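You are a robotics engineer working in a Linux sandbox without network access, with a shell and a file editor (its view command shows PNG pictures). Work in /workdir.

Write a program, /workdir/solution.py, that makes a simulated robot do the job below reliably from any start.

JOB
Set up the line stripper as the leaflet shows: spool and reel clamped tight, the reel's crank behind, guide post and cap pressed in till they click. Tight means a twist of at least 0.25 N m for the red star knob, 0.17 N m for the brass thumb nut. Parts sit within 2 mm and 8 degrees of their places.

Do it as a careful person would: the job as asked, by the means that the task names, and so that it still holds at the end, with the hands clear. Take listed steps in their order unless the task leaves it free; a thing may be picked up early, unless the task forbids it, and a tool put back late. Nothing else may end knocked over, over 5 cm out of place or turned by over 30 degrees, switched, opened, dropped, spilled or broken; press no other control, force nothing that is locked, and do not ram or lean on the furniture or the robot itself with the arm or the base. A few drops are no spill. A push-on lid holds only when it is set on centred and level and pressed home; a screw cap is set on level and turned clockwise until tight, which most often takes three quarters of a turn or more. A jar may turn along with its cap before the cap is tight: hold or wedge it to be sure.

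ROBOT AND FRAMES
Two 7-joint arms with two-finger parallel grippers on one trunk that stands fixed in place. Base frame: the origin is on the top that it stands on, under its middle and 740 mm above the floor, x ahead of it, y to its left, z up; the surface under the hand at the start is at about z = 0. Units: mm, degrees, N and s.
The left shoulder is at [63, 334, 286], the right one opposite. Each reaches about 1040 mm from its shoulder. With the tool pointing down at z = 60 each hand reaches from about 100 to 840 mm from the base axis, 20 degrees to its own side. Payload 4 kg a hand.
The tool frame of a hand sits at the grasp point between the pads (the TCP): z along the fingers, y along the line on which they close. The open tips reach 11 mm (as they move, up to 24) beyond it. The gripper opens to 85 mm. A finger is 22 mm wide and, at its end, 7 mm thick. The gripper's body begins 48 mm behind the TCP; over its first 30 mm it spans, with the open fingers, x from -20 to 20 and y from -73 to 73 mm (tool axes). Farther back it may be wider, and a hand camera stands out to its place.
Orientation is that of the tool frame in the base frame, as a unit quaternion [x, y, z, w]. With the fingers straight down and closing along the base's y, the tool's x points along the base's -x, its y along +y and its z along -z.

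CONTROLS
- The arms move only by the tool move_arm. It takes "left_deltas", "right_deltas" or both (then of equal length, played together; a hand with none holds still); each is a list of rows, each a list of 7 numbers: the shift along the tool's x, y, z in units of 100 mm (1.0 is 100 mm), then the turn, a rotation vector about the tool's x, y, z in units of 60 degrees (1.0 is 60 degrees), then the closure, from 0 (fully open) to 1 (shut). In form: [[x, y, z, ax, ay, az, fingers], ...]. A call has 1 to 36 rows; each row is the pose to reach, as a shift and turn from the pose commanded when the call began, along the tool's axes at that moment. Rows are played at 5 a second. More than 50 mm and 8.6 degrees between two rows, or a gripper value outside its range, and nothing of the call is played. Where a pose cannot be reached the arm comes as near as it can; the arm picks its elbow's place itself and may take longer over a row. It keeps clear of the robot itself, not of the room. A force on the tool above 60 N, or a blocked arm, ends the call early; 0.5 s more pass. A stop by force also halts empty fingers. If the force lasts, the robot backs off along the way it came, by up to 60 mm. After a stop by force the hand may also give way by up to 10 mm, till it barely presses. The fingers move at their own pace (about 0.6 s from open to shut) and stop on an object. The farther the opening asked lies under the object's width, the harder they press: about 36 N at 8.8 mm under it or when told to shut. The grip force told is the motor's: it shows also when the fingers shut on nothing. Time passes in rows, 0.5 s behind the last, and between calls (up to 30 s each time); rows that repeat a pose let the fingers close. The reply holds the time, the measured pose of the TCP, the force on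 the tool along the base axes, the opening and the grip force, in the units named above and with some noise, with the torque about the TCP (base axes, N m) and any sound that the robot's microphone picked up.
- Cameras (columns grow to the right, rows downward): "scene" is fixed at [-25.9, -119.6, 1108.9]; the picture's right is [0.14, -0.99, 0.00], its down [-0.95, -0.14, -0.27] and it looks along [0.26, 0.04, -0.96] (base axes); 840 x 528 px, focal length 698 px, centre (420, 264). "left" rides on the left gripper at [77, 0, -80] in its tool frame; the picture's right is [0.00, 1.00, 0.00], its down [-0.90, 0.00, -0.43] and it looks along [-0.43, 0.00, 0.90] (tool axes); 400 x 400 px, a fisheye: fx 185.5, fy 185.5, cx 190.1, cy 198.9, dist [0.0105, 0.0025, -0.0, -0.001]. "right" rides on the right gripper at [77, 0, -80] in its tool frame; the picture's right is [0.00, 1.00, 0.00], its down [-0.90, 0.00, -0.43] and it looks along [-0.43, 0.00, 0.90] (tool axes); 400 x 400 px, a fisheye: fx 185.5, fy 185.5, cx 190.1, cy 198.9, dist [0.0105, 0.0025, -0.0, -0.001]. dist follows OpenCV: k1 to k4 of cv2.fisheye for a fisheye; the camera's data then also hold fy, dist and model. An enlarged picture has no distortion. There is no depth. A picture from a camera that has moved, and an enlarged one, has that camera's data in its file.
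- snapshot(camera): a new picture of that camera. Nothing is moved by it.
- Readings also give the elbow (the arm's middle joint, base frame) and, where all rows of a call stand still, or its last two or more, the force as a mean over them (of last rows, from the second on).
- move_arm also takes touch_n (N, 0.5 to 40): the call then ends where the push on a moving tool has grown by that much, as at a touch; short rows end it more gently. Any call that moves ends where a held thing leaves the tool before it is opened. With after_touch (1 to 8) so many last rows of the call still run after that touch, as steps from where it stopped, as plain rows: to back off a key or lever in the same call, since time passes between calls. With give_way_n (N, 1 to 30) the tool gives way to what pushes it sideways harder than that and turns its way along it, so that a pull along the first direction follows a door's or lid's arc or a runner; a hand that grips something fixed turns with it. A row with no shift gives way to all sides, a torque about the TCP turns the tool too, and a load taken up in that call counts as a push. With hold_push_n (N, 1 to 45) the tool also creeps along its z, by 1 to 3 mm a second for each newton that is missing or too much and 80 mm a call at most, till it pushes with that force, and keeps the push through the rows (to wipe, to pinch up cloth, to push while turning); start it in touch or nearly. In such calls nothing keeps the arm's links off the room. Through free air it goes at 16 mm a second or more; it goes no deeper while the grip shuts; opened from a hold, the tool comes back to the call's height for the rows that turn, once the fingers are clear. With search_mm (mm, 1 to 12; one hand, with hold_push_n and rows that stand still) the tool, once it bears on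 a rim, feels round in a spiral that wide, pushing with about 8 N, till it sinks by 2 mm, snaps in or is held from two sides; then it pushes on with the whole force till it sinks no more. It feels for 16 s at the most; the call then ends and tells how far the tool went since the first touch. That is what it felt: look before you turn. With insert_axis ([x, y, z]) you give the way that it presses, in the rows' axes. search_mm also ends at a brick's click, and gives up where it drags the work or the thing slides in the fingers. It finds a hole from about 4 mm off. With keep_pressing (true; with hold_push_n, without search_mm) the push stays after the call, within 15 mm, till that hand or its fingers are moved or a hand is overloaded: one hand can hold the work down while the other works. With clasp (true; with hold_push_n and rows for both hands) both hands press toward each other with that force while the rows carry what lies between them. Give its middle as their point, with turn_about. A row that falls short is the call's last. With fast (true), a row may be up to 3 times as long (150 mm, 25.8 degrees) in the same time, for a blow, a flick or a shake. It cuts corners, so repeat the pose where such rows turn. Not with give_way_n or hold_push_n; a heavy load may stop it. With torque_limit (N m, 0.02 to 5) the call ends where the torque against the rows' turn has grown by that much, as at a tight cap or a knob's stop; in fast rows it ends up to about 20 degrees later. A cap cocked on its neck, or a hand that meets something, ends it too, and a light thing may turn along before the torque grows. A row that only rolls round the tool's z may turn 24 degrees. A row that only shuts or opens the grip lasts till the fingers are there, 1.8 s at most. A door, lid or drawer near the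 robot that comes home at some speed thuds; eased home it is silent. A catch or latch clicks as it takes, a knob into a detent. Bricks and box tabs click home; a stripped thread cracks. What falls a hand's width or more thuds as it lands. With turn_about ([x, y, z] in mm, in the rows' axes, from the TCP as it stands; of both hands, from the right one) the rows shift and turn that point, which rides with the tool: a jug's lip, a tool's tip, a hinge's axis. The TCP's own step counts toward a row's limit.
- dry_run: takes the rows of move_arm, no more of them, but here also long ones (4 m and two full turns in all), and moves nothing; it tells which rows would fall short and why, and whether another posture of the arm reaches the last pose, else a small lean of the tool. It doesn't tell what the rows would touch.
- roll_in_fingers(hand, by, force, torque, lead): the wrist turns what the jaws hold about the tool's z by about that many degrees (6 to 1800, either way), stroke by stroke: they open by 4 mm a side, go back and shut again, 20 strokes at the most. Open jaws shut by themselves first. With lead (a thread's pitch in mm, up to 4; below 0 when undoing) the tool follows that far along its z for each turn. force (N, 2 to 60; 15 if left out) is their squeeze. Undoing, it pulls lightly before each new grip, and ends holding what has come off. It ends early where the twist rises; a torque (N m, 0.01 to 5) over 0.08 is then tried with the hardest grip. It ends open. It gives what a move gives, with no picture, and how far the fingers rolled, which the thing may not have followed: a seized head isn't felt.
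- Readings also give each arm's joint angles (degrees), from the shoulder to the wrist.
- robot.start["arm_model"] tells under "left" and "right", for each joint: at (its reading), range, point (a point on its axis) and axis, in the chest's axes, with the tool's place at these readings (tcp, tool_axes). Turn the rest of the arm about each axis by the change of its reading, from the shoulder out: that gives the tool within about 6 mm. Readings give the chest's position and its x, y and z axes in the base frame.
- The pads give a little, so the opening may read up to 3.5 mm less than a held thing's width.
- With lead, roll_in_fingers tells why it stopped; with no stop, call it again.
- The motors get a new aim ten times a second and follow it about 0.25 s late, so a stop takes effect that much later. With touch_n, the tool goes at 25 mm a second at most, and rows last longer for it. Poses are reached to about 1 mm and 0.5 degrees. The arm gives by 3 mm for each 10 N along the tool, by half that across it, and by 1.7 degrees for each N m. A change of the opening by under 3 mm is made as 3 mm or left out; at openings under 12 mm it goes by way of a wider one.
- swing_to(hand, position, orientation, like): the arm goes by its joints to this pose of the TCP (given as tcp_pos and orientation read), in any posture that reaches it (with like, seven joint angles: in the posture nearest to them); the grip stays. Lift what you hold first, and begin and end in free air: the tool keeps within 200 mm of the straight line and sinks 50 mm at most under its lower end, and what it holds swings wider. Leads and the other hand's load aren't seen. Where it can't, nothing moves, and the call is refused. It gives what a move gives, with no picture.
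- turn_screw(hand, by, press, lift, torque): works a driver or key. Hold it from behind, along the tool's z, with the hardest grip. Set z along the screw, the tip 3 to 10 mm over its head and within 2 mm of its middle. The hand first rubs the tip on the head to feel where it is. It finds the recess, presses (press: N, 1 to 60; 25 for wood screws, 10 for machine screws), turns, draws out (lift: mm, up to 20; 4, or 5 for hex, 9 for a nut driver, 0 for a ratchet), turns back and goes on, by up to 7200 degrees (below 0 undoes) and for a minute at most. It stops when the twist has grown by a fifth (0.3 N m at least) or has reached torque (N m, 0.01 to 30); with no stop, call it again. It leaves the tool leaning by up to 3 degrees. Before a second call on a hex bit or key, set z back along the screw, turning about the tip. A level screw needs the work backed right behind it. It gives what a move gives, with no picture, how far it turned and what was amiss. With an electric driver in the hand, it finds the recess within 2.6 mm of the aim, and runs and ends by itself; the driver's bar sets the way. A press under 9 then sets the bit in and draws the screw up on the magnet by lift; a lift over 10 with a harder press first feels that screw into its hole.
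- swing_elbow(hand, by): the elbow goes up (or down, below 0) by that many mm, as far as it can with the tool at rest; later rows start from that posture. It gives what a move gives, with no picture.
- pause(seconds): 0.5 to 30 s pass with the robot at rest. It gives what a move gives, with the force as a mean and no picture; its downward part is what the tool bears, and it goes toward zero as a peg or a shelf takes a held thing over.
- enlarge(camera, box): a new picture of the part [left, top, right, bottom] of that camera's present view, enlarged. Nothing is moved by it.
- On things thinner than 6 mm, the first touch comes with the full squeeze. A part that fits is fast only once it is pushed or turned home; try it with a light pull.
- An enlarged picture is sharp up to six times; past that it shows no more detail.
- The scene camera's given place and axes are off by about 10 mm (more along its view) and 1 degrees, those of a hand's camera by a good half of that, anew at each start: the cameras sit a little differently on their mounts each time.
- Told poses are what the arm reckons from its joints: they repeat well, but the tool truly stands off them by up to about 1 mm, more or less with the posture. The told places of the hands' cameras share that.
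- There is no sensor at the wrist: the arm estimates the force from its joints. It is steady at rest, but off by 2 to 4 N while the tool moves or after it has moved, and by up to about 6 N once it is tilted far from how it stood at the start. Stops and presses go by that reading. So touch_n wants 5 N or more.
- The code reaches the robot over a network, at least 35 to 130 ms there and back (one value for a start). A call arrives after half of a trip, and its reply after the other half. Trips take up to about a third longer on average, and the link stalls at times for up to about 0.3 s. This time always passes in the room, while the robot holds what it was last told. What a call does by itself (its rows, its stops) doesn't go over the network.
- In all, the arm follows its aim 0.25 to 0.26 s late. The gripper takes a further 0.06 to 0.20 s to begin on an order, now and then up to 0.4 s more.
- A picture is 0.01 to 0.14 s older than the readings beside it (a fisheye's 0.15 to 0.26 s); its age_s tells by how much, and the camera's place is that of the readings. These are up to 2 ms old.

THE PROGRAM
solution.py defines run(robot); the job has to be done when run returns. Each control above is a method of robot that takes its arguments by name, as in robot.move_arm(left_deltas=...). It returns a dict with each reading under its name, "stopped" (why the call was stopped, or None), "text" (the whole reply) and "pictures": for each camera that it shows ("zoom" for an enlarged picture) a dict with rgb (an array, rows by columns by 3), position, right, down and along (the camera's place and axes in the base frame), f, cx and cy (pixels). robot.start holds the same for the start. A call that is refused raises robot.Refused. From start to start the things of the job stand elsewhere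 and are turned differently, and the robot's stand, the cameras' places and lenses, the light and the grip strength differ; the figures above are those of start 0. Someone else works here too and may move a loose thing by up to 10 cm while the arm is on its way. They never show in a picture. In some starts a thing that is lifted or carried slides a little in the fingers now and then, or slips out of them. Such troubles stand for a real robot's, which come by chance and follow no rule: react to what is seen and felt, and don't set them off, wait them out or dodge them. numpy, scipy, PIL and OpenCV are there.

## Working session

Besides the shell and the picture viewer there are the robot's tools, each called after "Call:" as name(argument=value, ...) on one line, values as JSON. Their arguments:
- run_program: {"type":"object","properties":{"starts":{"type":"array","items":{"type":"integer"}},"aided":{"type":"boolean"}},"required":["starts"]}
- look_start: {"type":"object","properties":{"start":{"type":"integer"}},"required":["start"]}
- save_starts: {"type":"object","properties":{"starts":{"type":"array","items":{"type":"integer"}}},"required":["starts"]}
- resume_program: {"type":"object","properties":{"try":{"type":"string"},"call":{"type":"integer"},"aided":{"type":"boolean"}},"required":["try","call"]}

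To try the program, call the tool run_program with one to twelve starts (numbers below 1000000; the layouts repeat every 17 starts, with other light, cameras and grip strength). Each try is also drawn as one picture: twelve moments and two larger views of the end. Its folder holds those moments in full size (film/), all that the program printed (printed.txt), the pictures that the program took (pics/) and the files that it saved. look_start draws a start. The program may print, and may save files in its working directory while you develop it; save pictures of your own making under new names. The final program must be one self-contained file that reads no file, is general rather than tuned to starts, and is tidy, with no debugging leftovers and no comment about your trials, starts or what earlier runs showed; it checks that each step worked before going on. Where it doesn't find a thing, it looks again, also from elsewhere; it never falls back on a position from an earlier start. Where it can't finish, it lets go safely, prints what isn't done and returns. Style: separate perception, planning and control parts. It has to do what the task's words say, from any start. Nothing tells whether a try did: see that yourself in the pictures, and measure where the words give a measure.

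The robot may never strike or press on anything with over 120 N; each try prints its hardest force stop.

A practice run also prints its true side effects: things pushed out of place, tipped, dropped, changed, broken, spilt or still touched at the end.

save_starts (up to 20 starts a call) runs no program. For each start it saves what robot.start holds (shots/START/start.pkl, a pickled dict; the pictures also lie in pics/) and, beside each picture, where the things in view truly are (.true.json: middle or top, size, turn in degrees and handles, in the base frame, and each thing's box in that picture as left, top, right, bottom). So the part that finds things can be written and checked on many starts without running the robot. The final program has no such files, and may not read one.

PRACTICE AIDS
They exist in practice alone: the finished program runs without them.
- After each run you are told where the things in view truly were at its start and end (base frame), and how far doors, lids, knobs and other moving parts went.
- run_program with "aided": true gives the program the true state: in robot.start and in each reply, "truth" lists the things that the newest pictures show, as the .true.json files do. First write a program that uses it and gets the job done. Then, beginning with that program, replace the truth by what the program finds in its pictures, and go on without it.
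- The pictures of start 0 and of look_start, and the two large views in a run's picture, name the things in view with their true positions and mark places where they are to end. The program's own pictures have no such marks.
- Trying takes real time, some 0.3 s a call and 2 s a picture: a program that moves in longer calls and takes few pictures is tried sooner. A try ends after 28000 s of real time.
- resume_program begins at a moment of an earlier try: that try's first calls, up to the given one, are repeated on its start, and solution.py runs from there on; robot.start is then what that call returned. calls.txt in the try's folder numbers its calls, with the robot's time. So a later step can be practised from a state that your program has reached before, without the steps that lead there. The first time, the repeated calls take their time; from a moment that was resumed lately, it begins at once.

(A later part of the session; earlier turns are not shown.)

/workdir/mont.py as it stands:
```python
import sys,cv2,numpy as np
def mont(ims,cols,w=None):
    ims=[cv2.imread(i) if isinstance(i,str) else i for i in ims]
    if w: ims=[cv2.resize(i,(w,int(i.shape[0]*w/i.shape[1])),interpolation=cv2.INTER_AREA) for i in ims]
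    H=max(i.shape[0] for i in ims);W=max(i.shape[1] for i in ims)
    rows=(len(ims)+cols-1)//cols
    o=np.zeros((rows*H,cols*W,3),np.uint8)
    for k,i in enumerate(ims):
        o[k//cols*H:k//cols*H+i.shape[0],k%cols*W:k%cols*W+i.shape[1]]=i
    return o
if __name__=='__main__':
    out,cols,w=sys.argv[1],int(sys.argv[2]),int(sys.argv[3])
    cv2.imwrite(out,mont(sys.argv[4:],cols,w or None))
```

```bash
cd /workdir && cat src/g_control.py
```

```text
# ======================================================================================
# Control: the arms
# ======================================================================================

ROWS_PER_CALL = 36
ROW_SHIFT, ROW_TURN = 30.0, 8.0
TOUCH = 7.0
PROOF_TURN = 4.0        # a sudden stop lets the twist go, so it is measured after a slow turn by this much


def between(start, end, share):
    step = inverse(start) @ end
    return start @ twist(share * step[:3, 3], share * turn_of(step))


def paced(leg, row_shift):
    """The leg cut into rows, starting and ending gently."""
    steps = [inverse(a) @ b for a, b in zip(leg, leg[1:])]
    marks = np.cumsum([0] + [max(length(step[:3, 3]) / row_shift, length(turn_of(step)) / ROW_TURN) for step in steps])
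    if marks[-1] < 1e-3:
        return []
    count = int(np.ceil(marks[-1] + 1.1))
    speeds = np.r_[0.5, np.ones(count - 2), 0.4]
    places = np.interp(np.cumsum(speeds) * marks[-1] / speeds.sum(), marks, np.arange(len(leg)))
    indices = np.minimum(places.astype(int), len(leg) - 2)
    return [between(leg[index], leg[index + 1], place - index) for index, place in zip(indices, places)]


class Arm:
    """An arm with its latest readings. Its aim is the pose last asked of it, from which rows are counted."""

    def __init__(self, robot, hand):
        self.robot, self.hand = robot, hand
        self.camera = Camera(robot, hand)
        self.opening = FULL_OPENING
        self.load = None
        self.clicked = False
        self._read(robot.start)

    def _read(self, reply, aim=None):
        def reading(name):
            return np.array(reply[f"{self.hand}_{name}"], float)

        self.tool = pose(reading("tcp_pos"))
        self.tool[:3, :3] = Rotation.from_quat(reading("orientation")).as_matrix()
        self.force, self.torque = reading("contact_force"), reading("torque")
        self.width, self.elbow = float(reading("width")), reading("elbow")
        self.stopped = reply.get("stopped") or ""
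        self.aim = self.tool if self.stopped or aim is None else aim
        self.clicked |= any(sound in str(reply.get("heard")) for sound in ("snap", "click"))
        if self.load and ("left the tool" in self.stopped or self.width < self.load.width - 5):
            raise Dropped(f"the {self.load.part.kind.name} has slipped out")

    @property
    def solids(self):
        return arm_solids(self.hand, self.tool, self.width)

    @property
    def held(self):
        """The pose of the part in the hand."""
        return self.tool @ self.load.in_tool

    def play(self, poses, **options):
        """Goes through the poses, one a row. Tells whether it got to the end."""
        closure = float(np.clip(1 - self.opening / FULL_OPENING, 0, 1))
        for first in range(0, len(poses), ROWS_PER_CALL):
            batch = poses[first:first + ROWS_PER_CALL]
            steps = [inverse(self.aim) @ tool for tool in batch]
            rows = [[*np.r_[step[:3, 3] / 100, turn_of(step) / 60].round(6).tolist(), closure] for step in steps]
            try:
                reply = self.robot.move_arm(**{f"{self.hand}_deltas": rows}, **options)
            except self.robot.Refused as refusal:
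                raise Trouble(f"the {self.hand} arm cannot move so: {refusal}") from refusal
            self._read(reply, None if "hold_push_n" in options else batch[-1])
            if self.stopped:
                return False
        return True

    def rest(self, rows=2, **options):
        return self.play([self.aim] * rows, **options)

    def come_to_rest(self):
        self._read(self.robot.pause(seconds=0.5), self.aim)

    def set_opening(self, opening, rows=1):
        self.opening = min(opening, FULL_OPENING)
        self.rest(rows)

    def follow(self, leg, row_shift=ROW_SHIFT):
        """Goes along the leg through free air."""
        if leg and not self.play(paced([self.aim, *leg], row_shift)):
            raise Trouble(f"the {self.hand} arm has met something")

    def draw_back(self):
        self.follow([backed(self.aim, HOVER)], 15)

    def feel(self, *stretches, touch=TOUCH):
        """Goes to each pose at its pace, in mm a row, until it touches something. Tells whether it did."""
        rows = [self.aim]
        for goal, row_shift in stretches:
            rows += paced([rows[-1], goal], row_shift)
        return not self.play(rows[1:], touch_n=touch)

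    def raise_elbow(self):
        """Rows may let the elbow wander to the side. This brings it back to the top."""
        sunk = elbow_at(self.hand, joints_of(self.hand, self.tool))[2, 3] - self.elbow[2]
        if sunk > 15:
            with contextlib.suppress(self.robot.Refused):
                self._read(self.robot.swing_elbow(hand=self.hand, by=float(sunk)), self.aim)

    def swing(self, goal, splits=2):
        """Goes to a pose by the joints, into the posture with the elbow up; where that is refused, in halves."""
        joints, side = joints_of(self.hand, goal), SIDES[self.hand]
        like = np.insert(joints, 2, 0) * (-side, 1, 1, 1, side, 1, side)
        self.raise_elbow()
        try:
            self._read(self.robot.swing_to(hand=self.hand, position=goal[:3, 3].tolist(), like=like.tolist(),
                                           orientation=Rotation.from_matrix(goal[:3, :3]).as_quat().tolist()), goal)
        except self.robot.Refused as refusal:
            if not splits:
                raise Trouble(f"the {self.hand} arm cannot get there: {refusal}") from refusal
            for stop in (tool_at(self.hand, (joints_of(self.hand, self.tool) + joints) / 2), goal):
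                self.swing(stop, splits - 1)
        if self.stopped:
            raise Trouble(f"the {self.hand} arm has met something")


class Rig:
    """Both arms. One works while the other is parked."""

    def __init__(self, robot, world):
        self.world = world
        self.arms = {hand: Arm(robot, hand) for hand in SIDES}
        self.arm = self.arms["left"]

    @property
    def solids(self):
        return joined(arm.solids for arm in self.arms.values())

    @property
    def clicked(self):
        """Whether a click was heard since a part was last taken up."""
        return any(arm.clicked for arm in self.arms.values())

    def forget_clicks(self):
        for arm in self.arms.values():
            arm.clicked = False

    def spread_out(self):
        """Parks both arms from where they are, high above everything."""
        for hand, arm in self.arms.items():
            arm.swing(parking(hand, self.world))

    def use(self, hand):
        if hand != self.arm.hand:
            self.park()
            self.arm = self.arms[hand]
        return self.arm

    def park(self):
        self.go(parking(self.arm.hand, self.world))

    def go(self, goal):
        arm = self.arm
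        world = self.world.without(arm.load and arm.load.part)
        route = Router(arm.hand, world, arm.width, arm.load, arm.aim, goal).route()
        if not route:
            raise Trouble(f"the {arm.hand} arm has no free way")
        arm.follow(route.up[1:])
        for stop in route.across:
            arm.swing(stop)
        arm.follow(route.down[1:], 15)
        arm.come_to_rest()


# ======================================================================================
# Control: working in contact
# ======================================================================================

def reach_down(arm, tool):
    """Brings the open hand along its fingers to the pose."""
    if arm.feel((backed(tool, 40), 5), (backed(tool, 8), 4), (tool, 2)):
        short = apply(inverse(arm.tool), tool[:3, 3])[2]
        arm.follow([backed(arm.tool, 3)])
        if short > 2.5:
            raise Trouble("the fingers have landed on something")
    elif length(arm.tool[:3, 3] - tool[:3, 3]) > 2.5:
        raise Trouble("the hand has fallen short")


def grip(arm, transfer):
    tool = transfer.part.frame @ transfer.grasp
    reach_down(arm, tool)
    offset = apply(inverse(arm.tool), tool[:3, 3]) * (1, 0, 1)
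    arm.set_opening(0, rows=2)
    if not -4 < arm.width - transfer.width < 2.5:
        raise Trouble(f"the fingers have missed the {transfer.part.kind.name}")
    arm.load = Load(transfer.part, shifted(inverse(transfer.grasp), offset), arm.width, transfer.part.frame)


def squeeze(arm, tool):
    """Shuts the fingers on a part for a moment, and draws back."""
    opening = arm.opening
    reach_down(arm, tool)
    arm.set_opening(0, rows=4)
    arm.set_opening(opening, rows=2)
    arm.draw_back()


def let_go(arm):
    """Opens the hand, notes where the part was left, and draws back."""
    load = arm.load
    load.part.frame, load.part.handled, arm.load = arm.held, True, None
    arm.set_opening(load.width + RELEASE_GAP, rows=2)
    arm.draw_back()


def lift(arm, height):
    """Raises the held part. One that does not come along is left where it is."""
    if arm.feel((shifted(arm.aim, UP * min(height, 8)), 2.5), (shifted(arm.aim, UP * height), 5), touch=16):
        let_go(arm)
        raise Trouble("the part is caught")


def lower(arm, goal, entry):
    """Lowers the held part toward the goal until it bears on something. Tells how far above it that was."""
    tool = goal @ inverse(arm.load.in_tool)
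    above = arm.tool[2, 3] - tool[2, 3]
    stretches = [(entry + 5, 4), (max(entry - 28, 5), 1.5), (5, 4), (-8, 1.2)]
    arm.feel(*((shifted(tool, UP * height), pace) for height, pace in stretches if height < above))
    return arm.tool[2, 3] - tool[2, 3]


def insert(arm, goal, entry):
    """Lowers the held part onto its seat. Where it catches on a rim, it feels round for the way.
    Tells whether it got there."""
    for turn in (4, -8):
        if lower(arm, goal, entry) < 2.5:
            return True
        arm.rest(hold_push_n=8, search_mm=4, insert_axis=(-arm.tool[2, :3]).tolist())
        eased = turned_about(shifted(arm.tool, UP * 2.5), goal[:3, 3], turn * (arm.load.part.shape.period == 90))
        arm.play([eased])
        found = eased @ arm.load.in_tool
        goal = shifted(found, UP * (goal[2, 3] - found[2, 3]))
    return lower(arm, goal, entry) < 2.5


def press_home(arm, tool):
    """Presses with the shut fingers, harder and harder, until it clicks. Tells whether it did."""
    arm.rest()
    unloaded = arm.force[2]
    if not arm.feel((shifted(tool, UP * 5), 5), (shifted(tool, -UP * 9), 1.2)):
        raise Trouble("there is nothing to press")
    for _ in range(14):
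        push = arm.force[2] - unloaded
        if arm.clicked or push > 51:
            break
        arm.play([shifted(arm.aim, -UP * (2.0 if push < 40 else 1.0))] * 3)
    arm.play(paced([arm.aim, shifted(tool, UP * 45)], 8))
    return arm.clicked


def screw_rows(tool, axis, start, end, lead):
    """Poses of the tool turned clockwise about a vertical axis from one angle to another, following the thread."""
    angles = np.linspace(start, end, max(int(np.ceil(abs(end - start) / ROW_TURN)), 2) + 1)
    return [shifted(turned_about(tool, axis, -angle), -UP * lead * angle / 360) for angle in angles]


def stroke(arm, kind, axis, strokes, angle):
    """Grips, turns from this angle to the end of the sweep or until the part resists, and opens again.
    Gives the angle reached and the twist that the part bore there."""
    pushing = shifted(strokes.start, -UP)
    arm.opening, reached = 0, strokes.sweep
    rows = screw_rows(pushing, axis, angle, reached - PROOF_TURN, kind.lead)
    proof = screw_rows(pushing, axis, reached - PROOF_TURN, reached, kind.lead)
    if not arm.play([arm.aim, *rows, *proof[1:]], torque_limit=0.5):
        reached = (yaw_of(strokes.start @ inverse(arm.tool)) + 90) % 360 - 90 + PROOF_TURN
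        arm.play(screw_rows(pushing, axis, reached - PROOF_TURN, reached, kind.lead))
    held = arm.torque[2]
    arm.set_opening(strokes.opening)
    return reached, held - arm.torque[2]


def tighten(arm, kind, axis, strokes):
    """Screws a part down stroke by stroke.
    Gives the median twist of the last five strokes, since a single reading is not to be trusted."""
    angle, total, twists = 0.0, 0.0, [0.0] * 5
    reach_down(arm, strokes.start)
    while total < 360 * (kind.stays_up / kind.lead + 5) and np.median(twists[-5:]) < 1.1 * kind.tight:
        reached, borne = stroke(arm, kind, axis, strokes, angle)
        twists.append(borne)
        total += max(reached - angle, 60)
        angle = (reached + 1) % kind.shape.period - 1 if kind.shape.period else 0.0
        if not arm.play(screw_rows(strokes.start, axis, reached, angle, kind.lead)):
            raise Trouble("the hand has met something while turning back")
        arm.raise_elbow()
    arm.draw_back()
    return np.median(twists[-5:])


def loosen(arm, kind, axis, strokes):
    """Undoes a screwed part by one stroke."""
    rows = screw_rows(strokes.start, axis, 0, strokes.sweep, kind.lead)
    reach_down(arm, strokes.start)
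    if arm.play(rows):
        arm.set_opening(0)
        arm.play(rows[::-1])
        arm.set_opening(strokes.opening)
    arm.draw_back()
```

```bash
cd /workdir && cat src/f_grasping.py
```

```text
# ======================================================================================
# Planning: grasps, transfers and screwing strokes
# ======================================================================================

HOVER = 55.0            # how far back along the fingers a hand stops before it goes for a part
STEEP, STEEPEST = 56, 82    # how far from the vertical the fingers may point as a rule, and at need
PAD_HALF_WIDTH = 11.0
RELEASE_GAP = 7.0
PLACE_BACKS = (0, 12, 30, HOVER)
UPRIGHT, LYING, INVERTED = 0, 90, 180


@dataclass
class Grasps:
    """Ways to hold a kind of part: the tool's poses in the part's frame, the widths, how poor each hold is,
    and a number shared by the holds that differ only in where the pads touch."""
    tools: np.ndarray
    widths: np.ndarray
    costs: np.ndarray
    groups: np.ndarray


@lru_cache(maxsize=3)
def grasps_of(kind):
    tools, facts = [], []
    for group, (handle, slant) in enumerate(itertools.product(kind.handles, range(-180, 180, 5))):
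        low, high = handle.z
        reach = tip_reach(handle.width)
        lines = grid(handle.lines, [0], (low + high) / 2 + spread((high - low) / 2, 0.5))
        turns = np.array([pose(handle.at, roll=handle.roll) @ pose(yaw=yaw) for yaw in handle.yaws])
        for aside, depth in itertools.product((0, -3, 3, -6, 6), (-1, 0, 1, 2, 3, 4, 6, 8, 11)):
            tool = tool_down(UP * (low + high) / 2, 0, slant) @ pose((aside, 0, depth - reach))
            x, _, z = apply(inverse(tool), lines).T
            on_pad = np.clip(np.minimum(PAD_HALF_WIDTH - np.abs(x), reach - z) / 3, 0, 1)
            held = 0.5 * on_pad.reshape(len(handle.lines), -1).sum(axis=1).min()
            if held >= 2.5:
                room = kind.shape.solids.distance(fingertips(turns @ tool, handle.width))
                clear = room.reshape(len(turns), -1).min(axis=1) > 2
                cost = handle.cost + 40 / held + abs(aside) / 10
                tools.append(turns[clear] @ tool)
                facts.append(grid([handle.width], [cost], np.add(360 * group, handle.yaws))[clear])
    return Grasps(np.concatenate(tools), *np.concatenate(facts).T)


def fingertips(tools, widths):
    """Points along the ends of both fingers, for each of these poses and openings."""
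    x, side, outward = grid((-PAD_HALF_WIDTH, 0, PAD_HALF_WIDTH), (-1, 1), (3, 7)).T
    widths = np.reshape(widths, (-1, 1))
    spots = np.stack(np.broadcast_arrays(x, side * (widths / 2 + outward), tip_reach(widths)), axis=-1)
    return spots @ tools[:, :3, :3].transpose(0, 2, 1) + tools[:, None, :3, 3]


@dataclass
class Target:
    """Where a part is to go: any of these poses, reached straight down from the entry height."""
    frames: np.ndarray
    costs: np.ndarray
    floor: float
    steepest: float
    entry: float = 0.0


def seat_target(kind, seat):
    middle = kind.shape.middle
    flips = [pose()] + [pose(middle, roll=180) @ pose(-middle)] * kind.reversible
    frames = np.array([seat @ pose(UP * kind.stays_up, yaw) @ flip
                       for yaw in range(0, 360, kind.shape.period or 15) for flip in flips])
    return Target(frames, np.zeros(len(frames)), 0.0, kind.slant, kind.entry - kind.stays_up)


def spot_target(kind, spot, tilt):
    """A free spot as a target. Where the fingers would touch first, the part may fall the last bit."""
    shape = kind.shape
    postures = ([pose(pitch=tilt) @ pose(yaw=spin) for spin in range(0, 360, 15)] if tilt == LYING else
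                [pose(roll=tilt), pose(roll=INVERTED)][:1 + kind.reversible])
    attitudes = [pose(yaw=yaw) @ posture @ pose(-shape.heart) for yaw in range(0, 360, 30) for posture in postures]
    steadiest = max(map(shape.lowest, attitudes))
    frames, costs = zip(*((shifted(attitude, spot + UP * (fall - shape.lowest(attitude))), fall * (1 + (tilt == LYING)))
                          for attitude in attitudes if shape.lowest(attitude) > steadiest - 0.7
                          for fall in (0, 1.5, 3)))
    return Target(np.array(frames), np.array(costs), spot[2], STEEPEST)


@dataclass
class Transfer:
    """One hand takes a part, with the tool at this pose in the part's frame, and brings it to the goal."""
    part: Thing
    hand: str
    grasp: np.ndarray
    width: float
    opening: float
    goal: np.ndarray
    target: Target
    cost: float


class TransferPlanner:
    """Plans the moves of one part, from the pose given or else from where it is."""

    def __init__(self, world, part, frame=None):
        self.world, self.part = world.without(part), part
        self.frame = part.frame if frame is None else frame
        self.spaces = {hand: Space(hand, self.world) for hand in SIDES}
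        self.grasps = grasps_of(part.kind)
        self._picks, self._placings = {}, {}

    @cached_property
    def _candidates(self):
        """(cost, number) of the grasps that come from above and leave room for the fingertips, the best first."""
        tools = self.frame @ self.grasps.tools
        tilts = np.degrees(np.arccos(np.clip(-tools[:, 2, 2], -1, 1)))
        numbers = np.flatnonzero((tilts < STEEPEST) & (np.abs(tools[:, 2, 1]) < 0.6))
        tools = tools[numbers]
        near = self.world.obstacles.near(apply(self.frame, self.part.shape.middle), 100)
        tips = fingertips(tools, self.grasps.widths[numbers])
        room = near.distance(tips).reshape(tips.shape[:2]).min(axis=1)
        costs = (self.grasps.costs + tilts / 15 + np.maximum(tilts - STEEP, 0))[numbers]
        costs += 10 * np.abs(tools[:, 2, 1]) + 4 / np.clip(room, 1, 4)
        for failed in self.part.missed:
            costs += 15 * ((tools[:, :3, :3] * failed[:3, :3]).sum(axis=1) ** 2 > 0.9).all(axis=1)
        return sorted(zip(costs[room > 1.2], numbers[room > 1.2]))

    def _pick(self, hand, number):
        """The cost of taking the part with this grasp, and the opening to come with."""
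        if (hand, number) not in self._picks:
            space, width = self.spaces[hand], self.grasps.widths[number]
            tool = self.frame @ self.grasps.tools[number]
            lift = space.crowding([shifted(tool, UP * rise) for rise in (0.5, 20, 50)], width)
            options = [(np.inf, width)]
            if lift < np.inf and self._clears_part(number):
                lift += space.way_out(tool, width)
                way = [backed(tool, back) for back in (1, 5, 15, 30, HOVER)]
                options = [(lift + 40 / gap + space.crowding(way, width + gap), width + gap)
                           for gap in (min(14, FULL_OPENING - width), 6)]
            self._picks[hand, number] = min(options)
        return self._picks[hand, number]

    def _clears_part(self, number):
        tool, opening = self.grasps.tools[number], round(self.grasps.widths[number] + 6)
        return all(self.part.shape.solids.distance(apply(tool, points)).min() >= margin + 0.5
                   for points, _, _, margin in hand_points(opening))

    def placing(self, hand, tool, width, target):
        """The cost of lowering the part with the tool into this pose, letting go and drawing back."""
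        key = (hand, width, target.entry, np.rint(20 * tool + 0.123).astype(int).tobytes())
        if key not in self._placings:
            space = self.spaces[hand]
            lowered = [shifted(tool, UP * rise) for rise in np.linspace(target.entry + 20, 0, 4)]
            cost = space.crowding([backed(tool, back) for back in PLACE_BACKS], width + RELEASE_GAP)
            if cost < np.inf:
                cost += space.crowding(lowered, width) + space.way_out(backed(tool, HOVER), width) / 3
            self._placings[key] = cost
        return self._placings[key]

    def can_pick(self, dearest=np.inf):
        tried = Counter()
        for _, number in self._candidates:
            tried[self.grasps.groups[number]] += 1
            if tried[self.grasps.groups[number]] <= 2 and any(self._pick(hand, number)[0] < dearest for hand in SIDES):
                return True
        return False

    @staticmethod
    def goals(target, grasp, width):
        """The target's poses that this grasp can bring the part into, and their costs."""
        tools = target.frames @ grasp
        tilts = np.degrees(np.arccos(np.clip(-tools[:, 2, 2], -1, 1)))
        usable = np.flatnonzero((tilts < target.steepest + 1) & (np.abs(tools[:, 2, 1]) < 0.14))
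        usable = usable[fingertips(tools[usable], width)[..., 2].min(axis=1) > target.floor + 1.2]
        return target.frames[usable], (target.costs + tilts / 8 + np.maximum(tilts - STEEP, 0))[usable]

    def to(self, target):
        """The best transfer to the target, or None."""
        best, least, hopeless, tried = None, np.inf, np.inf, Counter()
        for grasp_cost, number in self._candidates:
            if grasp_cost > hopeless:
                break
            grasp, width, group = self.grasps.tools[number], self.grasps.widths[number], self.grasps.groups[number]
            goals, costs = self.goals(target, grasp, width) if tried[group] < 2 else ([], [])
            tried[group] += len(goals) > 0
            for hand, (goal, goal_cost) in itertools.product(SIDES, zip(goals, costs)):
                base, tool = grasp_cost + goal_cost, goal @ grasp
                pick_cost, opening = self._pick(hand, number) if base < hopeless else (np.inf, 0)
                if base + pick_cost < least and reaches(hand, tool):
                    cost = (base + pick_cost + self.placing(hand, tool, width, target)
                            + swing_time(hand, self.frame @ grasp, tool) / 5)
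                    if cost < least:
                        least, hopeless = cost, (cost + base) / 2 - 3
                        best = Transfer(self.part, hand, grasp, width, opening, goal, target, cost)
        return best

    def to_spot(self, onward, tilt):
        """A transfer that leaves the part on a free spot with this tilt, or None.
        From there it can go on to the onward target or, if it is not upright, be righted by a quarter turn."""
        kind, best, least = self.part.kind, None, np.inf
        later = self.world.when_due(kind)
        spots = free_spots(later, self.part, onward.frames[0, :3, 3]) if self.can_pick() else []
        for tried, spot in enumerate(spots):
            if least < 52 + 8 * tried:
                break
            first = self.to(spot_target(kind, spot, tilt))
            following = onward if tilt == UPRIGHT else spot_target(kind, spot, tilt - 90)
            second = first and TransferPlanner(later, self.part, first.goal).to(following)
            if second and first.cost + second.cost < least:
                best, least = first, first.cost + second.cost
        return best


def free_spots(world, part, destination, count=12):
    """Spots on the bench and on the stripper's base with room for the part and a hand, the handiest first."""
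    radius, obstacles = length(part.shape.edges.points[:, :2]).max(), world.obstacles
    spots = apply(world.stripper.frame, grid(np.arange(-200, 330, 15), np.arange(-480, 560, 15), [0]))
    spots[:, 2] = world.stripper.solids.heights(spots, [BASE_HEIGHT])
    rims = (spots[:, None] + (radius + 10) * heading(np.arange(0, 360, 90))).reshape(-1, 3)
    rims = world.stripper.solids.heights(rims, [BASE_HEIGHT]).reshape(len(spots), -1)
    spots = spots[(rims == spots[:, 2:]).all(axis=1)]
    standing = obstacles.tops[:, None] > spots[:, 2] + 1
    room = np.where(standing, obstacles.distances(spots + UP * 5), np.inf).min(axis=0) - radius
    awkward = sum(np.maximum(np.abs(length((spots - shoulder)[:, :2]) - 460) - 200, 0)
                  for shoulder in SHOULDERS.values())
    costs = (length(spots - part.middle) + 1.5 * length(spots - destination) + 3 * awkward
             + 4 * np.maximum(240 - length(spots), 0) - 12 * np.minimum(room, 50))
    chosen = []
    for index in np.argsort(costs):
        if room[index] > 15 and len(chosen) < count and all(length(spots[index] - spot) > 80 for spot in chosen):
            chosen.append(spots[index])
    return chosen


def set_aside(world, part, seat=None):
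    """A transfer that leaves the part on a free spot, as nearly upright as one grasp allows; or None."""
    planner = TransferPlanner(world, part)
    onward = seat_target(part.kind, world.seats(part.kind)[0] if seat is None else seat)
    tilt = abs(wrap(tilt_of(part.frame), 180 if part.kind.reversible else 360))
    transfers = (planner.to_spot(onward, goal) for goal in (UPRIGHT, LYING, INVERTED) if -110 < goal - tilt < 45)
    return next(filter(None, transfers), None)


def hindrances(world, part, seat):
    """The loose parts that lie where this part goes, or that could not be taken once it is there."""
    fitted = Thing(part.shape, seat)
    later = World([*world.without(part).things, fitted])
    for other in later.loose():
        gap = fitted.solids.distance(apply(other.frame, other.shape.edges.points)).min()
        if gap < 6 or gap < 100 and not TransferPlanner(later, other).can_pick(dearest=15):
            yield other


def crowders(world, part):
    """The loose parts round this one that leave no room to take it, the nearest first."""
    for other in sorted(world.without(part).loose(), key=lambda other: length(other.middle - part.middle)):
        if length(other.middle - part.middle) < 180 and TransferPlanner(world.without(other), part).can_pick():
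            yield other


def plan_set_down(world, hand, tool, load):
    """A pose on a free spot for a part that is in the hand; else the one that it was taken from."""
    planner, grasp, options = TransferPlanner(world, load.part), inverse(load.in_tool), []
    for tilt in (UPRIGHT, LYING):
        for spot in free_spots(planner.world, load.part, tool[:3, 3]):
            target = spot_target(load.part.kind, spot, tilt)
            for goal, cost in zip(*planner.goals(target, grasp, load.width)):
                cost += planner.placing(hand, goal @ grasp, load.width, target)
                if cost < np.inf:
                    options.append((cost + swing_time(hand, tool, goal @ grasp) / 5, goal))
            if options:
                return min(options, key=lambda option: option[0])[1]
    return load.origin


def can_place(world, hand, load, goal, entry):
    """Whether the hand still has room to bring the part to its goal, now that it may have moved in the fingers."""
    space, tool = Space(hand, world.without(load.part), BARE), goal @ inverse(load.in_tool)
    way = [backed(tool, back) for back in PLACE_BACKS] + [shifted(tool, UP * (entry + 10))]
    return all(strain(hand, stop) < 4 and space.hand_room(stop, load.width) > (-2.5 if entry else 0) for stop in way)


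def plan_press(world, part, seat, nearest_hand, start):
    """A hand, and its pose with the shut fingertips on top of the part."""
    top = seat[:3, 3] + UP * (part.shape.solids.tops.max() + part.kind.stays_up)
    spaces = {hand: Space(hand, world.without(part)) for hand in SIDES}
    options = []
    for hand, yaw, slant in itertools.product(SIDES, range(0, 360, 30), (0, 8, -8)):
        tool = backed(tool_down(top, yaw, slant), tip_reach(0))
        way = swing_time(hand, start, tool) if hand == nearest_hand else 15
        options.append((spaces[hand].crowding([tool, shifted(tool, UP * 45)], 0) + abs(slant) + way / 5, hand, tool))
    return min(options, key=lambda option: option[0])[1:]


@dataclass
class Strokes:
    """How a hand turns a part down its thread: from this pose, clockwise by the sweep, again and again."""
    hand: str
    start: np.ndarray
    sweep: float
    opening: float


def plan_strokes(world, part, seat, nearest_hand):
    """The longest and most upright strokes for which there is room, or None."""
    handle, shape = part.kind.handles[0], part.shape
    opening = 2 * length(shape.edges.points[:, :2]).max() + RELEASE_GAP
    yaws = yaw_of(part.frame) - np.arange(0, 360, 15)
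    stride = (shape.period or 15) // 15
    options = []
    for hand, slant, raised in itertools.product(SIDES, (0, 6, -6, 10, -10, 15, -15), (0, 2)):
        space = Space(hand, world.without(part))
        at = seat[:3, 3] + UP * (handle.z[0] + 2 + PAD_HALF_WIDTH * np.radians(abs(slant)) + raised)
        tools = [backed(tool_down(at, yaw, slant), tip_reach(handle.width)) for yaw in yaws]
        rolls = [abs(joints_of(hand, tool)[5]) for tool in tools]
        costs = [space.crowding([tool, backed(tool, HOVER)], opening) + max(roll - 95, 0) / 8
                 for tool, roll in zip(tools, rolls)] * 2
        for first, count in itertools.product(range(0, len(yaws), stride), range(4, 13, stride)):
            cost = max(costs[first:first + count + 1]) + 60 / count + abs(slant) / 3 + raised + (hand != nearest_hand)
            options.append((cost, Strokes(hand, tools[first], 15 * count, opening)))
    cost, strokes = min(options, key=lambda option: option[0])
    return strokes if cost < np.inf else None
```

```bash
cd /workdir && P=runs/030_start111/pics; python3 mont.py tmp/m111.png 4 380 $P/460_zoom.png $P/463_zoom.png $P/466_zoom.png $P/469_zoom.png $P/479_zoom.png $P/482_zoom.png $P/488_zoom.png $P/498_zoom.png $P/512_zoom.png $P/516_zoom.png $P/523_zoom.png $P/662_zoom.png
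```

```text
(no output)
```

View /workdir/tmp/m111.png

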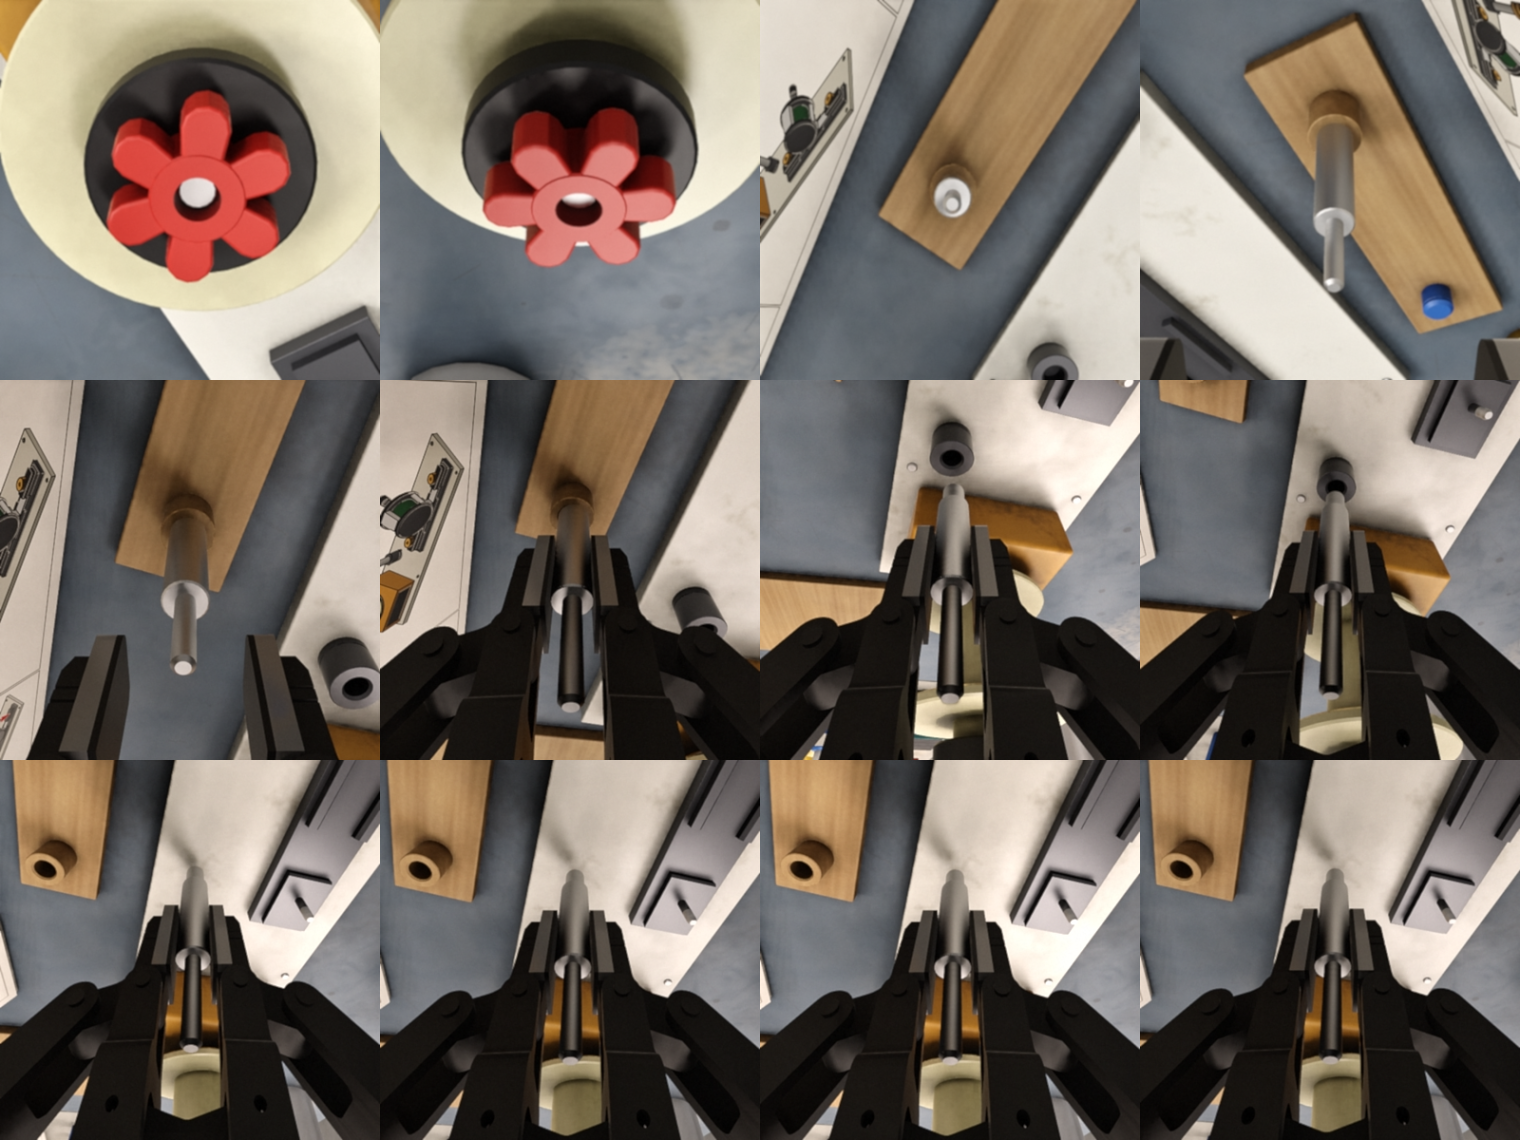

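```bash
cd /workdir && cat src/b_models.py
```

```text
# ======================================================================================
# Models: the stripper, its parts, the furniture and the robot
# ======================================================================================

SHAFT, SOCKET, CRADLE = (0, 155), (45, 50), (-25, -105)
STUDS = ((-25, -23), (-25, -187))
BASE_HEIGHT = 12

STRIPPER = Shape(
    joined([box(59.5, (96, 214), (12, 55.5)), box(80, (-230, 225), (0, 12)),
            cylinder(14.5, (55, 59.6), SHAFT), box(6, (149, 161), (59, 148)), cylinder(5, (147, 171), SHAFT, 1),
            cylinder(14, (12, 36), SOCKET), box((-49, -1), (-220, 10), (12, 22)),
            box((-41, -9), (-41.5, 5), (22, 28)), box((-41, -9), (-215, -168.5), (22, 28)),
            box((-41, -37.5), (-135, -75), (22, 28)), box((-12.5, -9), (-135, -75), (22, 28)),
            *(cylinder(3, (28, 47), stud, 1) for stud in STUDS)]),
    "brass", 6, 360, (Hole(15.4, (*SOCKET, 36)),), painted=(0,))
LEAFLET = Shape(box(1, 210, (0, 297)).moved(pose((-96, 0, 4.5), pitch=30)), "white", 12, 360)
WIDE_BOARD = Shape(box(125, 100, (0, 10)), "wood", 8, 180)
NARROW_BOARD = Shape(box(28, 105, (0, 10)) + cylinder(12, (10, 30), (0, 70)), "wood", 5, 360)

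UNSEEN = Shape(box(415, 600, (0, 130)), "white", 100)    # stands for the parts until they are found

POST_HOLDER = (0, 70, 12.5)
LEAFLET_BACK = box((0, 40), 210, (-10, 240)).moved(LEAFLET.solids.frames[0])
LEAFLET_STAND = box((0, 100), 210, (0, 100)) + box(98, 210, (0, 20))

# The stripper is fixed to its bench. In its frame: the bench's top, the walls and the bench next to it.
BENCH = ((-300, -600, 0), (415, 600, 0))
ROOM = joined([box(900, 1500, (-100, 0)), box((412, 600), 1500, (0, 1500)),
               box(900, (-800, -598), (0, 1500)), box(415, (640, 1200), (0, 130)),
               box((195, 415), (640, 1200), (0, 280))])
UNKNOWN_ROOM = box(2000, 2000, (-100, 270)) + box(900, (-800, -440), (0, 1500))


@dataclass(frozen=True)
class Handle:
    """Where a part may be pinched: along a stretch of its z axis, or of a line that is shifted and rolled from it."""
    width: float
    z: tuple
    yaws: tuple = tuple(range(0, 360, 15))
    lines: tuple = (0,)         # where across the pads it touches them
    cost: float = 0
    at: tuple = (0, 0, 0)
    roll: float = 0


@dataclass(eq=False)
class Kind:
    """A kind of part, and how it goes onto the stripper."""
    name: str
    shape: Shape
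    handles: list
    entry: float                # how far above its seat it first meets the stripper
    reversible: bool = False    # the same both ways up
    slant: float = 20           # how far the fingers may lean while it is fitted
    stays_up: float = 0         # how far above its seat it rests until it is pressed or screwed
    lead: float = 0             # of its thread
    tight: float = 0            # the twist that it needs, N m
    clicks: bool = False


def star_knob():
    lobe = cylinder(5.2, (4, 15.5), (16.7, 0)) + box((6, 16.7), 5.2, (4, 15.5))
    return cylinder(11, (0, 16)) + joined(lobe.moved(pose(yaw=yaw)) for yaw in range(0, 360, 60))


def braid_reel():
    half = drum(41.5, (26, 32), (0, 56)) + drum(38.5, (32, 37), (0, 56)) + drum(2.6, (-26, 26), (35, 44))
    crank = joined([drum(8.3, (37, 49), (-6, 45)), box(6, (49, 52), 22.5).moved(pose((3, 0, 59), pitch=34)),
                    drum(8.6, (52, 73.5), (16, 79), 2)])
    return joined([drum(26.8, (-26, 26), (0, 56)), box(62, 11.5, (0, 6)), box(13, 26, (88, 95.5)),
                   half, half.moved(pose(yaw=180)), crank])


QUARTERS = (0, 90, 180, 270)
PLATE = Kind("silver drive plate", Shape(cylinder(28, (0, 10), bevel=1), "white", 3, 90, through(12.6, 10, True)),
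             [Handle(56, (0, 10))], entry=111, reversible=True, slant=40)
SPOOL = Kind("cream take-up spool",
             Shape(joined([cylinder(52, (0, 4.5)), cylinder(25, (4, 65)), cylinder(52, (64.5, 69)),
                           cylinder(16.8, (69, 80))]), "cream", 4, 90, through(12.6, 80, True)),
             [Handle(34, (69, 80)), Handle(50, (5, 30), cost=8), Handle(50, (39, 64), cost=8)], entry=101)
DISC = Kind("black clamp disc", Shape(cylinder(28, (0, 10), bevel=1), "black", 3, 0, through(13.3, 10)),
            [Handle(56, (0, 10))], entry=21, reversible=True)
KNOB = Kind("red star knob", Shape(star_knob(), "red", 2.5, 60, through(10.5, 16)),
            [Handle(39.5, (4, 15.5), tuple(range(0, 360, 60)), (-8, 8)),
             Handle(43.8, (4, 15.5), tuple(range(30, 360, 60)), cost=12)],
            entry=11, stays_up=9, lead=1.5, tight=0.25)
POST = Kind("steel guide post",
            Shape(joined([cylinder(6, (0, 18)), cylinder(8, (18, 72)), cylinder(3.5, (71, 105), bevel=1)]),
                  "steel", 3, sunk=18, hallmark=71),
            [Handle(16, (46, 72))], entry=18, slant=50, stays_up=1.5, clicks=True)
ROLLER = Kind("brass guide roller",
              Shape(joined([cylinder(15, (0, 8)), cylinder(12, (8, 12)), cylinder(15, (12, 20))]),
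                    "brass", 2, 0, through(10, 20)),
              [Handle(30, (0, 20))], entry=33, reversible=True)
CAP = Kind("blue roller cap",
           Shape(cylinder(9, (0, 12)) + cylinder(9, (9, 15), bevel=2), "blue", 1.5, 0,
                 (Hole(10, (0, 0, 0), below=True),)),
           [Handle(18, (0, 13))], entry=11, stays_up=1.5, clicks=True)
REEL = Kind("small braid reel", Shape(braid_reel(), "green", 4, 360, painted=(0,), telling=1.35),
            [Handle(26, (86, 95.5), (90, 270)), Handle(17, (53, 73), cost=40, at=(16, 0, 79), roll=-90),
             *(Handle(76, (-8, 8), (0, 180), cost=20, at=(x, 0, z)) for x, z in ((-25, 60), (-12, 78), (24, 48)))],
            entry=7)
CLAMP = Kind("black foot clamp", Shape(box(28, 11, (0, 10)), "black", 2.5, 180, through(9, 10)),
             [Handle(22, (0, 10), (0, 180)), Handle(56, (0, 10), (90, 270), cost=5),
              *(Handle(22, (0, 10), (0, 180), cost=15, at=(x, 0, 0)) for x in (-21, 21))], entry=19, reversible=True)
NUT = Kind("brass thumb nut", Shape(cylinder(12.1, (4, 14)) + cylinder(7, (0, 4)), "brass", 2, 0, through(6.6, 14)),
           [Handle(25, (4, 14))], entry=9, stays_up=7, lead=1.0, tight=0.17)

# The leaflet's steps: each part, and its seat in the stripper's frame.
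STEPS = ((PLATE, pose((*SHAFT, 60))), (SPOOL, pose((*SHAFT, 70))), (DISC, pose((*SHAFT, 150))),
         (KNOB, pose((*SHAFT, 160))), (POST, pose((*SOCKET, 18))), (ROLLER, pose((*SOCKET, 90.6))),
         (CAP, pose((*SOCKET, 112.3))), (REEL, pose((*CRADLE, 22), -90)),
         *((CLAMP, pose((*stud, 28), -90)) for stud in STUDS),
         *((NUT, pose((*stud, 38))) for stud in STUDS))

SHOULDERS = {"left": np.array([60.0, 330.0, 286.0]), "right": np.array([60.0, -330.0, 286.0])}
SIDES = {"left": 1, "right": -1}
UPPER_ARM, FOREARM, HAND_LENGTH, FULL_OPENING = 421.0, 314.0, 309.5, 85.0
TRUNK = joined([*(cylinder(52, (0, 340), shoulder[:2]) for shoulder in SHOULDERS.values()),
                cylinder(55, (0, 100), (-5, 0)), box((-130, 65), 30, (95, 125)), box((-130, 20), 30, (125, 900))])


def tip_reach(opening):
    """How far the fingertips stand beyond the TCP at this opening."""
    return np.sqrt(57.5 ** 2 - (opening / 2 - 5.7) ** 2) - 33.0


@lru_cache(maxsize=None)
def hand_solids(opening):
    """The hand in the tool frame, as (solids, the room to be kept round them) from the tips back."""
    def link(half_width, start, end):
        along = np.subtract(end, start)
        return box(half_width, (-4, length(along) + 4), 6).moved(pose((0, *start), roll=bearing(along)))

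    def both(solids):
        return solids + solids.moved(pose(yaw=180))

    y, tip = opening / 2, tip_reach(opening)
    swing = np.arcsin(37 / 57.5) - np.arcsin((y - 5.7) / 57.5) - 0.126
    elbow = (30.6 + 31.8 * np.cos(swing), -83.5 + 31.8 * np.sin(swing))
    inner, outer = (y + 7.5, tip - 44.5), (y + 25.5, tip - 51)
    pads = box(11, (y, y + 7), (tip - 37.5, tip))
    links = joined([box(7.5, (y + 7, y + 12), (tip - 44, tip - 6)), link(19, (13.2, -77.5), inner),
                    link(13, inner, outer), link(13, outer, elbow), link(13, elbow, (30.6, -83.5))])
    body = joined([box(15, 27, (-70, -48)), box(15, 42, (-98, -70)), cylinder(40, (-230, -98)),
                   box((-57, -33), 17, (-120, -82)), box(14, 15, 13).moved(pose((81, 0, -98), pitch=-25)),
                   box((37, 68), 8, (-126, -106)), box((37, 79), 48, (-165, -132))])
    return (both(pads), 1.0), (both(links), 0.3), (body, 5.0)


@lru_cache(maxsize=None)
def hand_points(opening):
    """For each piece of the hand: points all over it, their middle and radius, and the room to be kept."""
    def surface(halves, is_round, step):
        if is_round:
            return face_points(halves, True, step).points
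        points = grid(*(np.linspace(-half, half, int(2 * half / step) + 2) for half in halves))
        return points[np.isclose(np.abs(points), halves).any(axis=1)]

    pieces = []
    for (solids, margin), step in zip(hand_solids(opening), (6, 10, 13)):
        points = np.concatenate([apply(frame, surface(halves, is_round, step))
                                 for frame, halves, is_round, _ in solids])
        middle = (points.min(axis=0) + points.max(axis=0)) / 2
        pieces.append((points, middle, length(points - middle).max(), margin))
    return pieces


@dataclass(eq=False)
class Thing:
    shape: Shape
    frame: np.ndarray
    kind: Kind = None
    fitted: bool = False
    handled: bool = False       # it was set down by a hand, so it is known which way up it is
    missed: tuple = ()          # the tool's poses in grasps that have failed on it

    @property
    def middle(self):
        return apply(self.frame, self.shape.middle)

    @property
    def solids(self):
        return self.shape.solids.moved(self.frame)


class World:
    """What has been found so far, and where."""

    def __init__(self, things=()):
        self.things = list(things)
        self.mirages = []       # places where a part seemed to lie, but the fingers found none

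    @property
    def stripper(self):
        return next((thing for thing in self.things if thing.shape is STRIPPER), None)

    def without(self, *things):
        return World(thing for thing in self.things if thing not in things)

    def loose(self, kind=None):
        return [thing for thing in self.things
                if thing.kind and not thing.fitted and kind in (None, thing.kind)]

    def accounts_for(self, point):
        places = self.mirages + [thing.middle for thing in self.things if thing.kind]
        return any(length(place - point) < 8 for place in places)

    def seats(self, kind):
        return [self.stripper.frame @ seat for other, seat in STEPS if other is kind]

    def when_due(self, kind):
        """This world, with the seats filled that come before those of this kind."""
        earlier = itertools.takewhile(lambda step: step[0] is not kind, STEPS)
        return World(self.things + [Thing(other.shape, self.stripper.frame @ seat) for other, seat in earlier])

    @property
    def ground(self):
        """What a part may lie on, apart from the bench."""
        return joined(thing.solids for thing in self.things if not thing.kind)

    @property
    def perches(self):
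        """What a part may have fallen onto, apart from the bench."""
        return self.ground + joined(thing.solids for thing in self.things if thing.fitted)

    @property
    def screens(self):
        """All that may stand between a camera and a thing."""
        backs = (LEAFLET_BACK.moved(thing.frame) for thing in self.things if thing.shape is LEAFLET)
        return joined([TRUNK, *(thing.solids for thing in self.things), *backs])

    @property
    def obstacles(self):
        """All that a hand has to keep clear of."""
        room = ROOM.moved(self.stripper.frame) if self.stripper else UNKNOWN_ROOM
        stands = (LEAFLET_STAND.moved(thing.frame) for thing in self.things if thing.shape is LEAFLET)
        return joined([self.screens, room, *stands])
```

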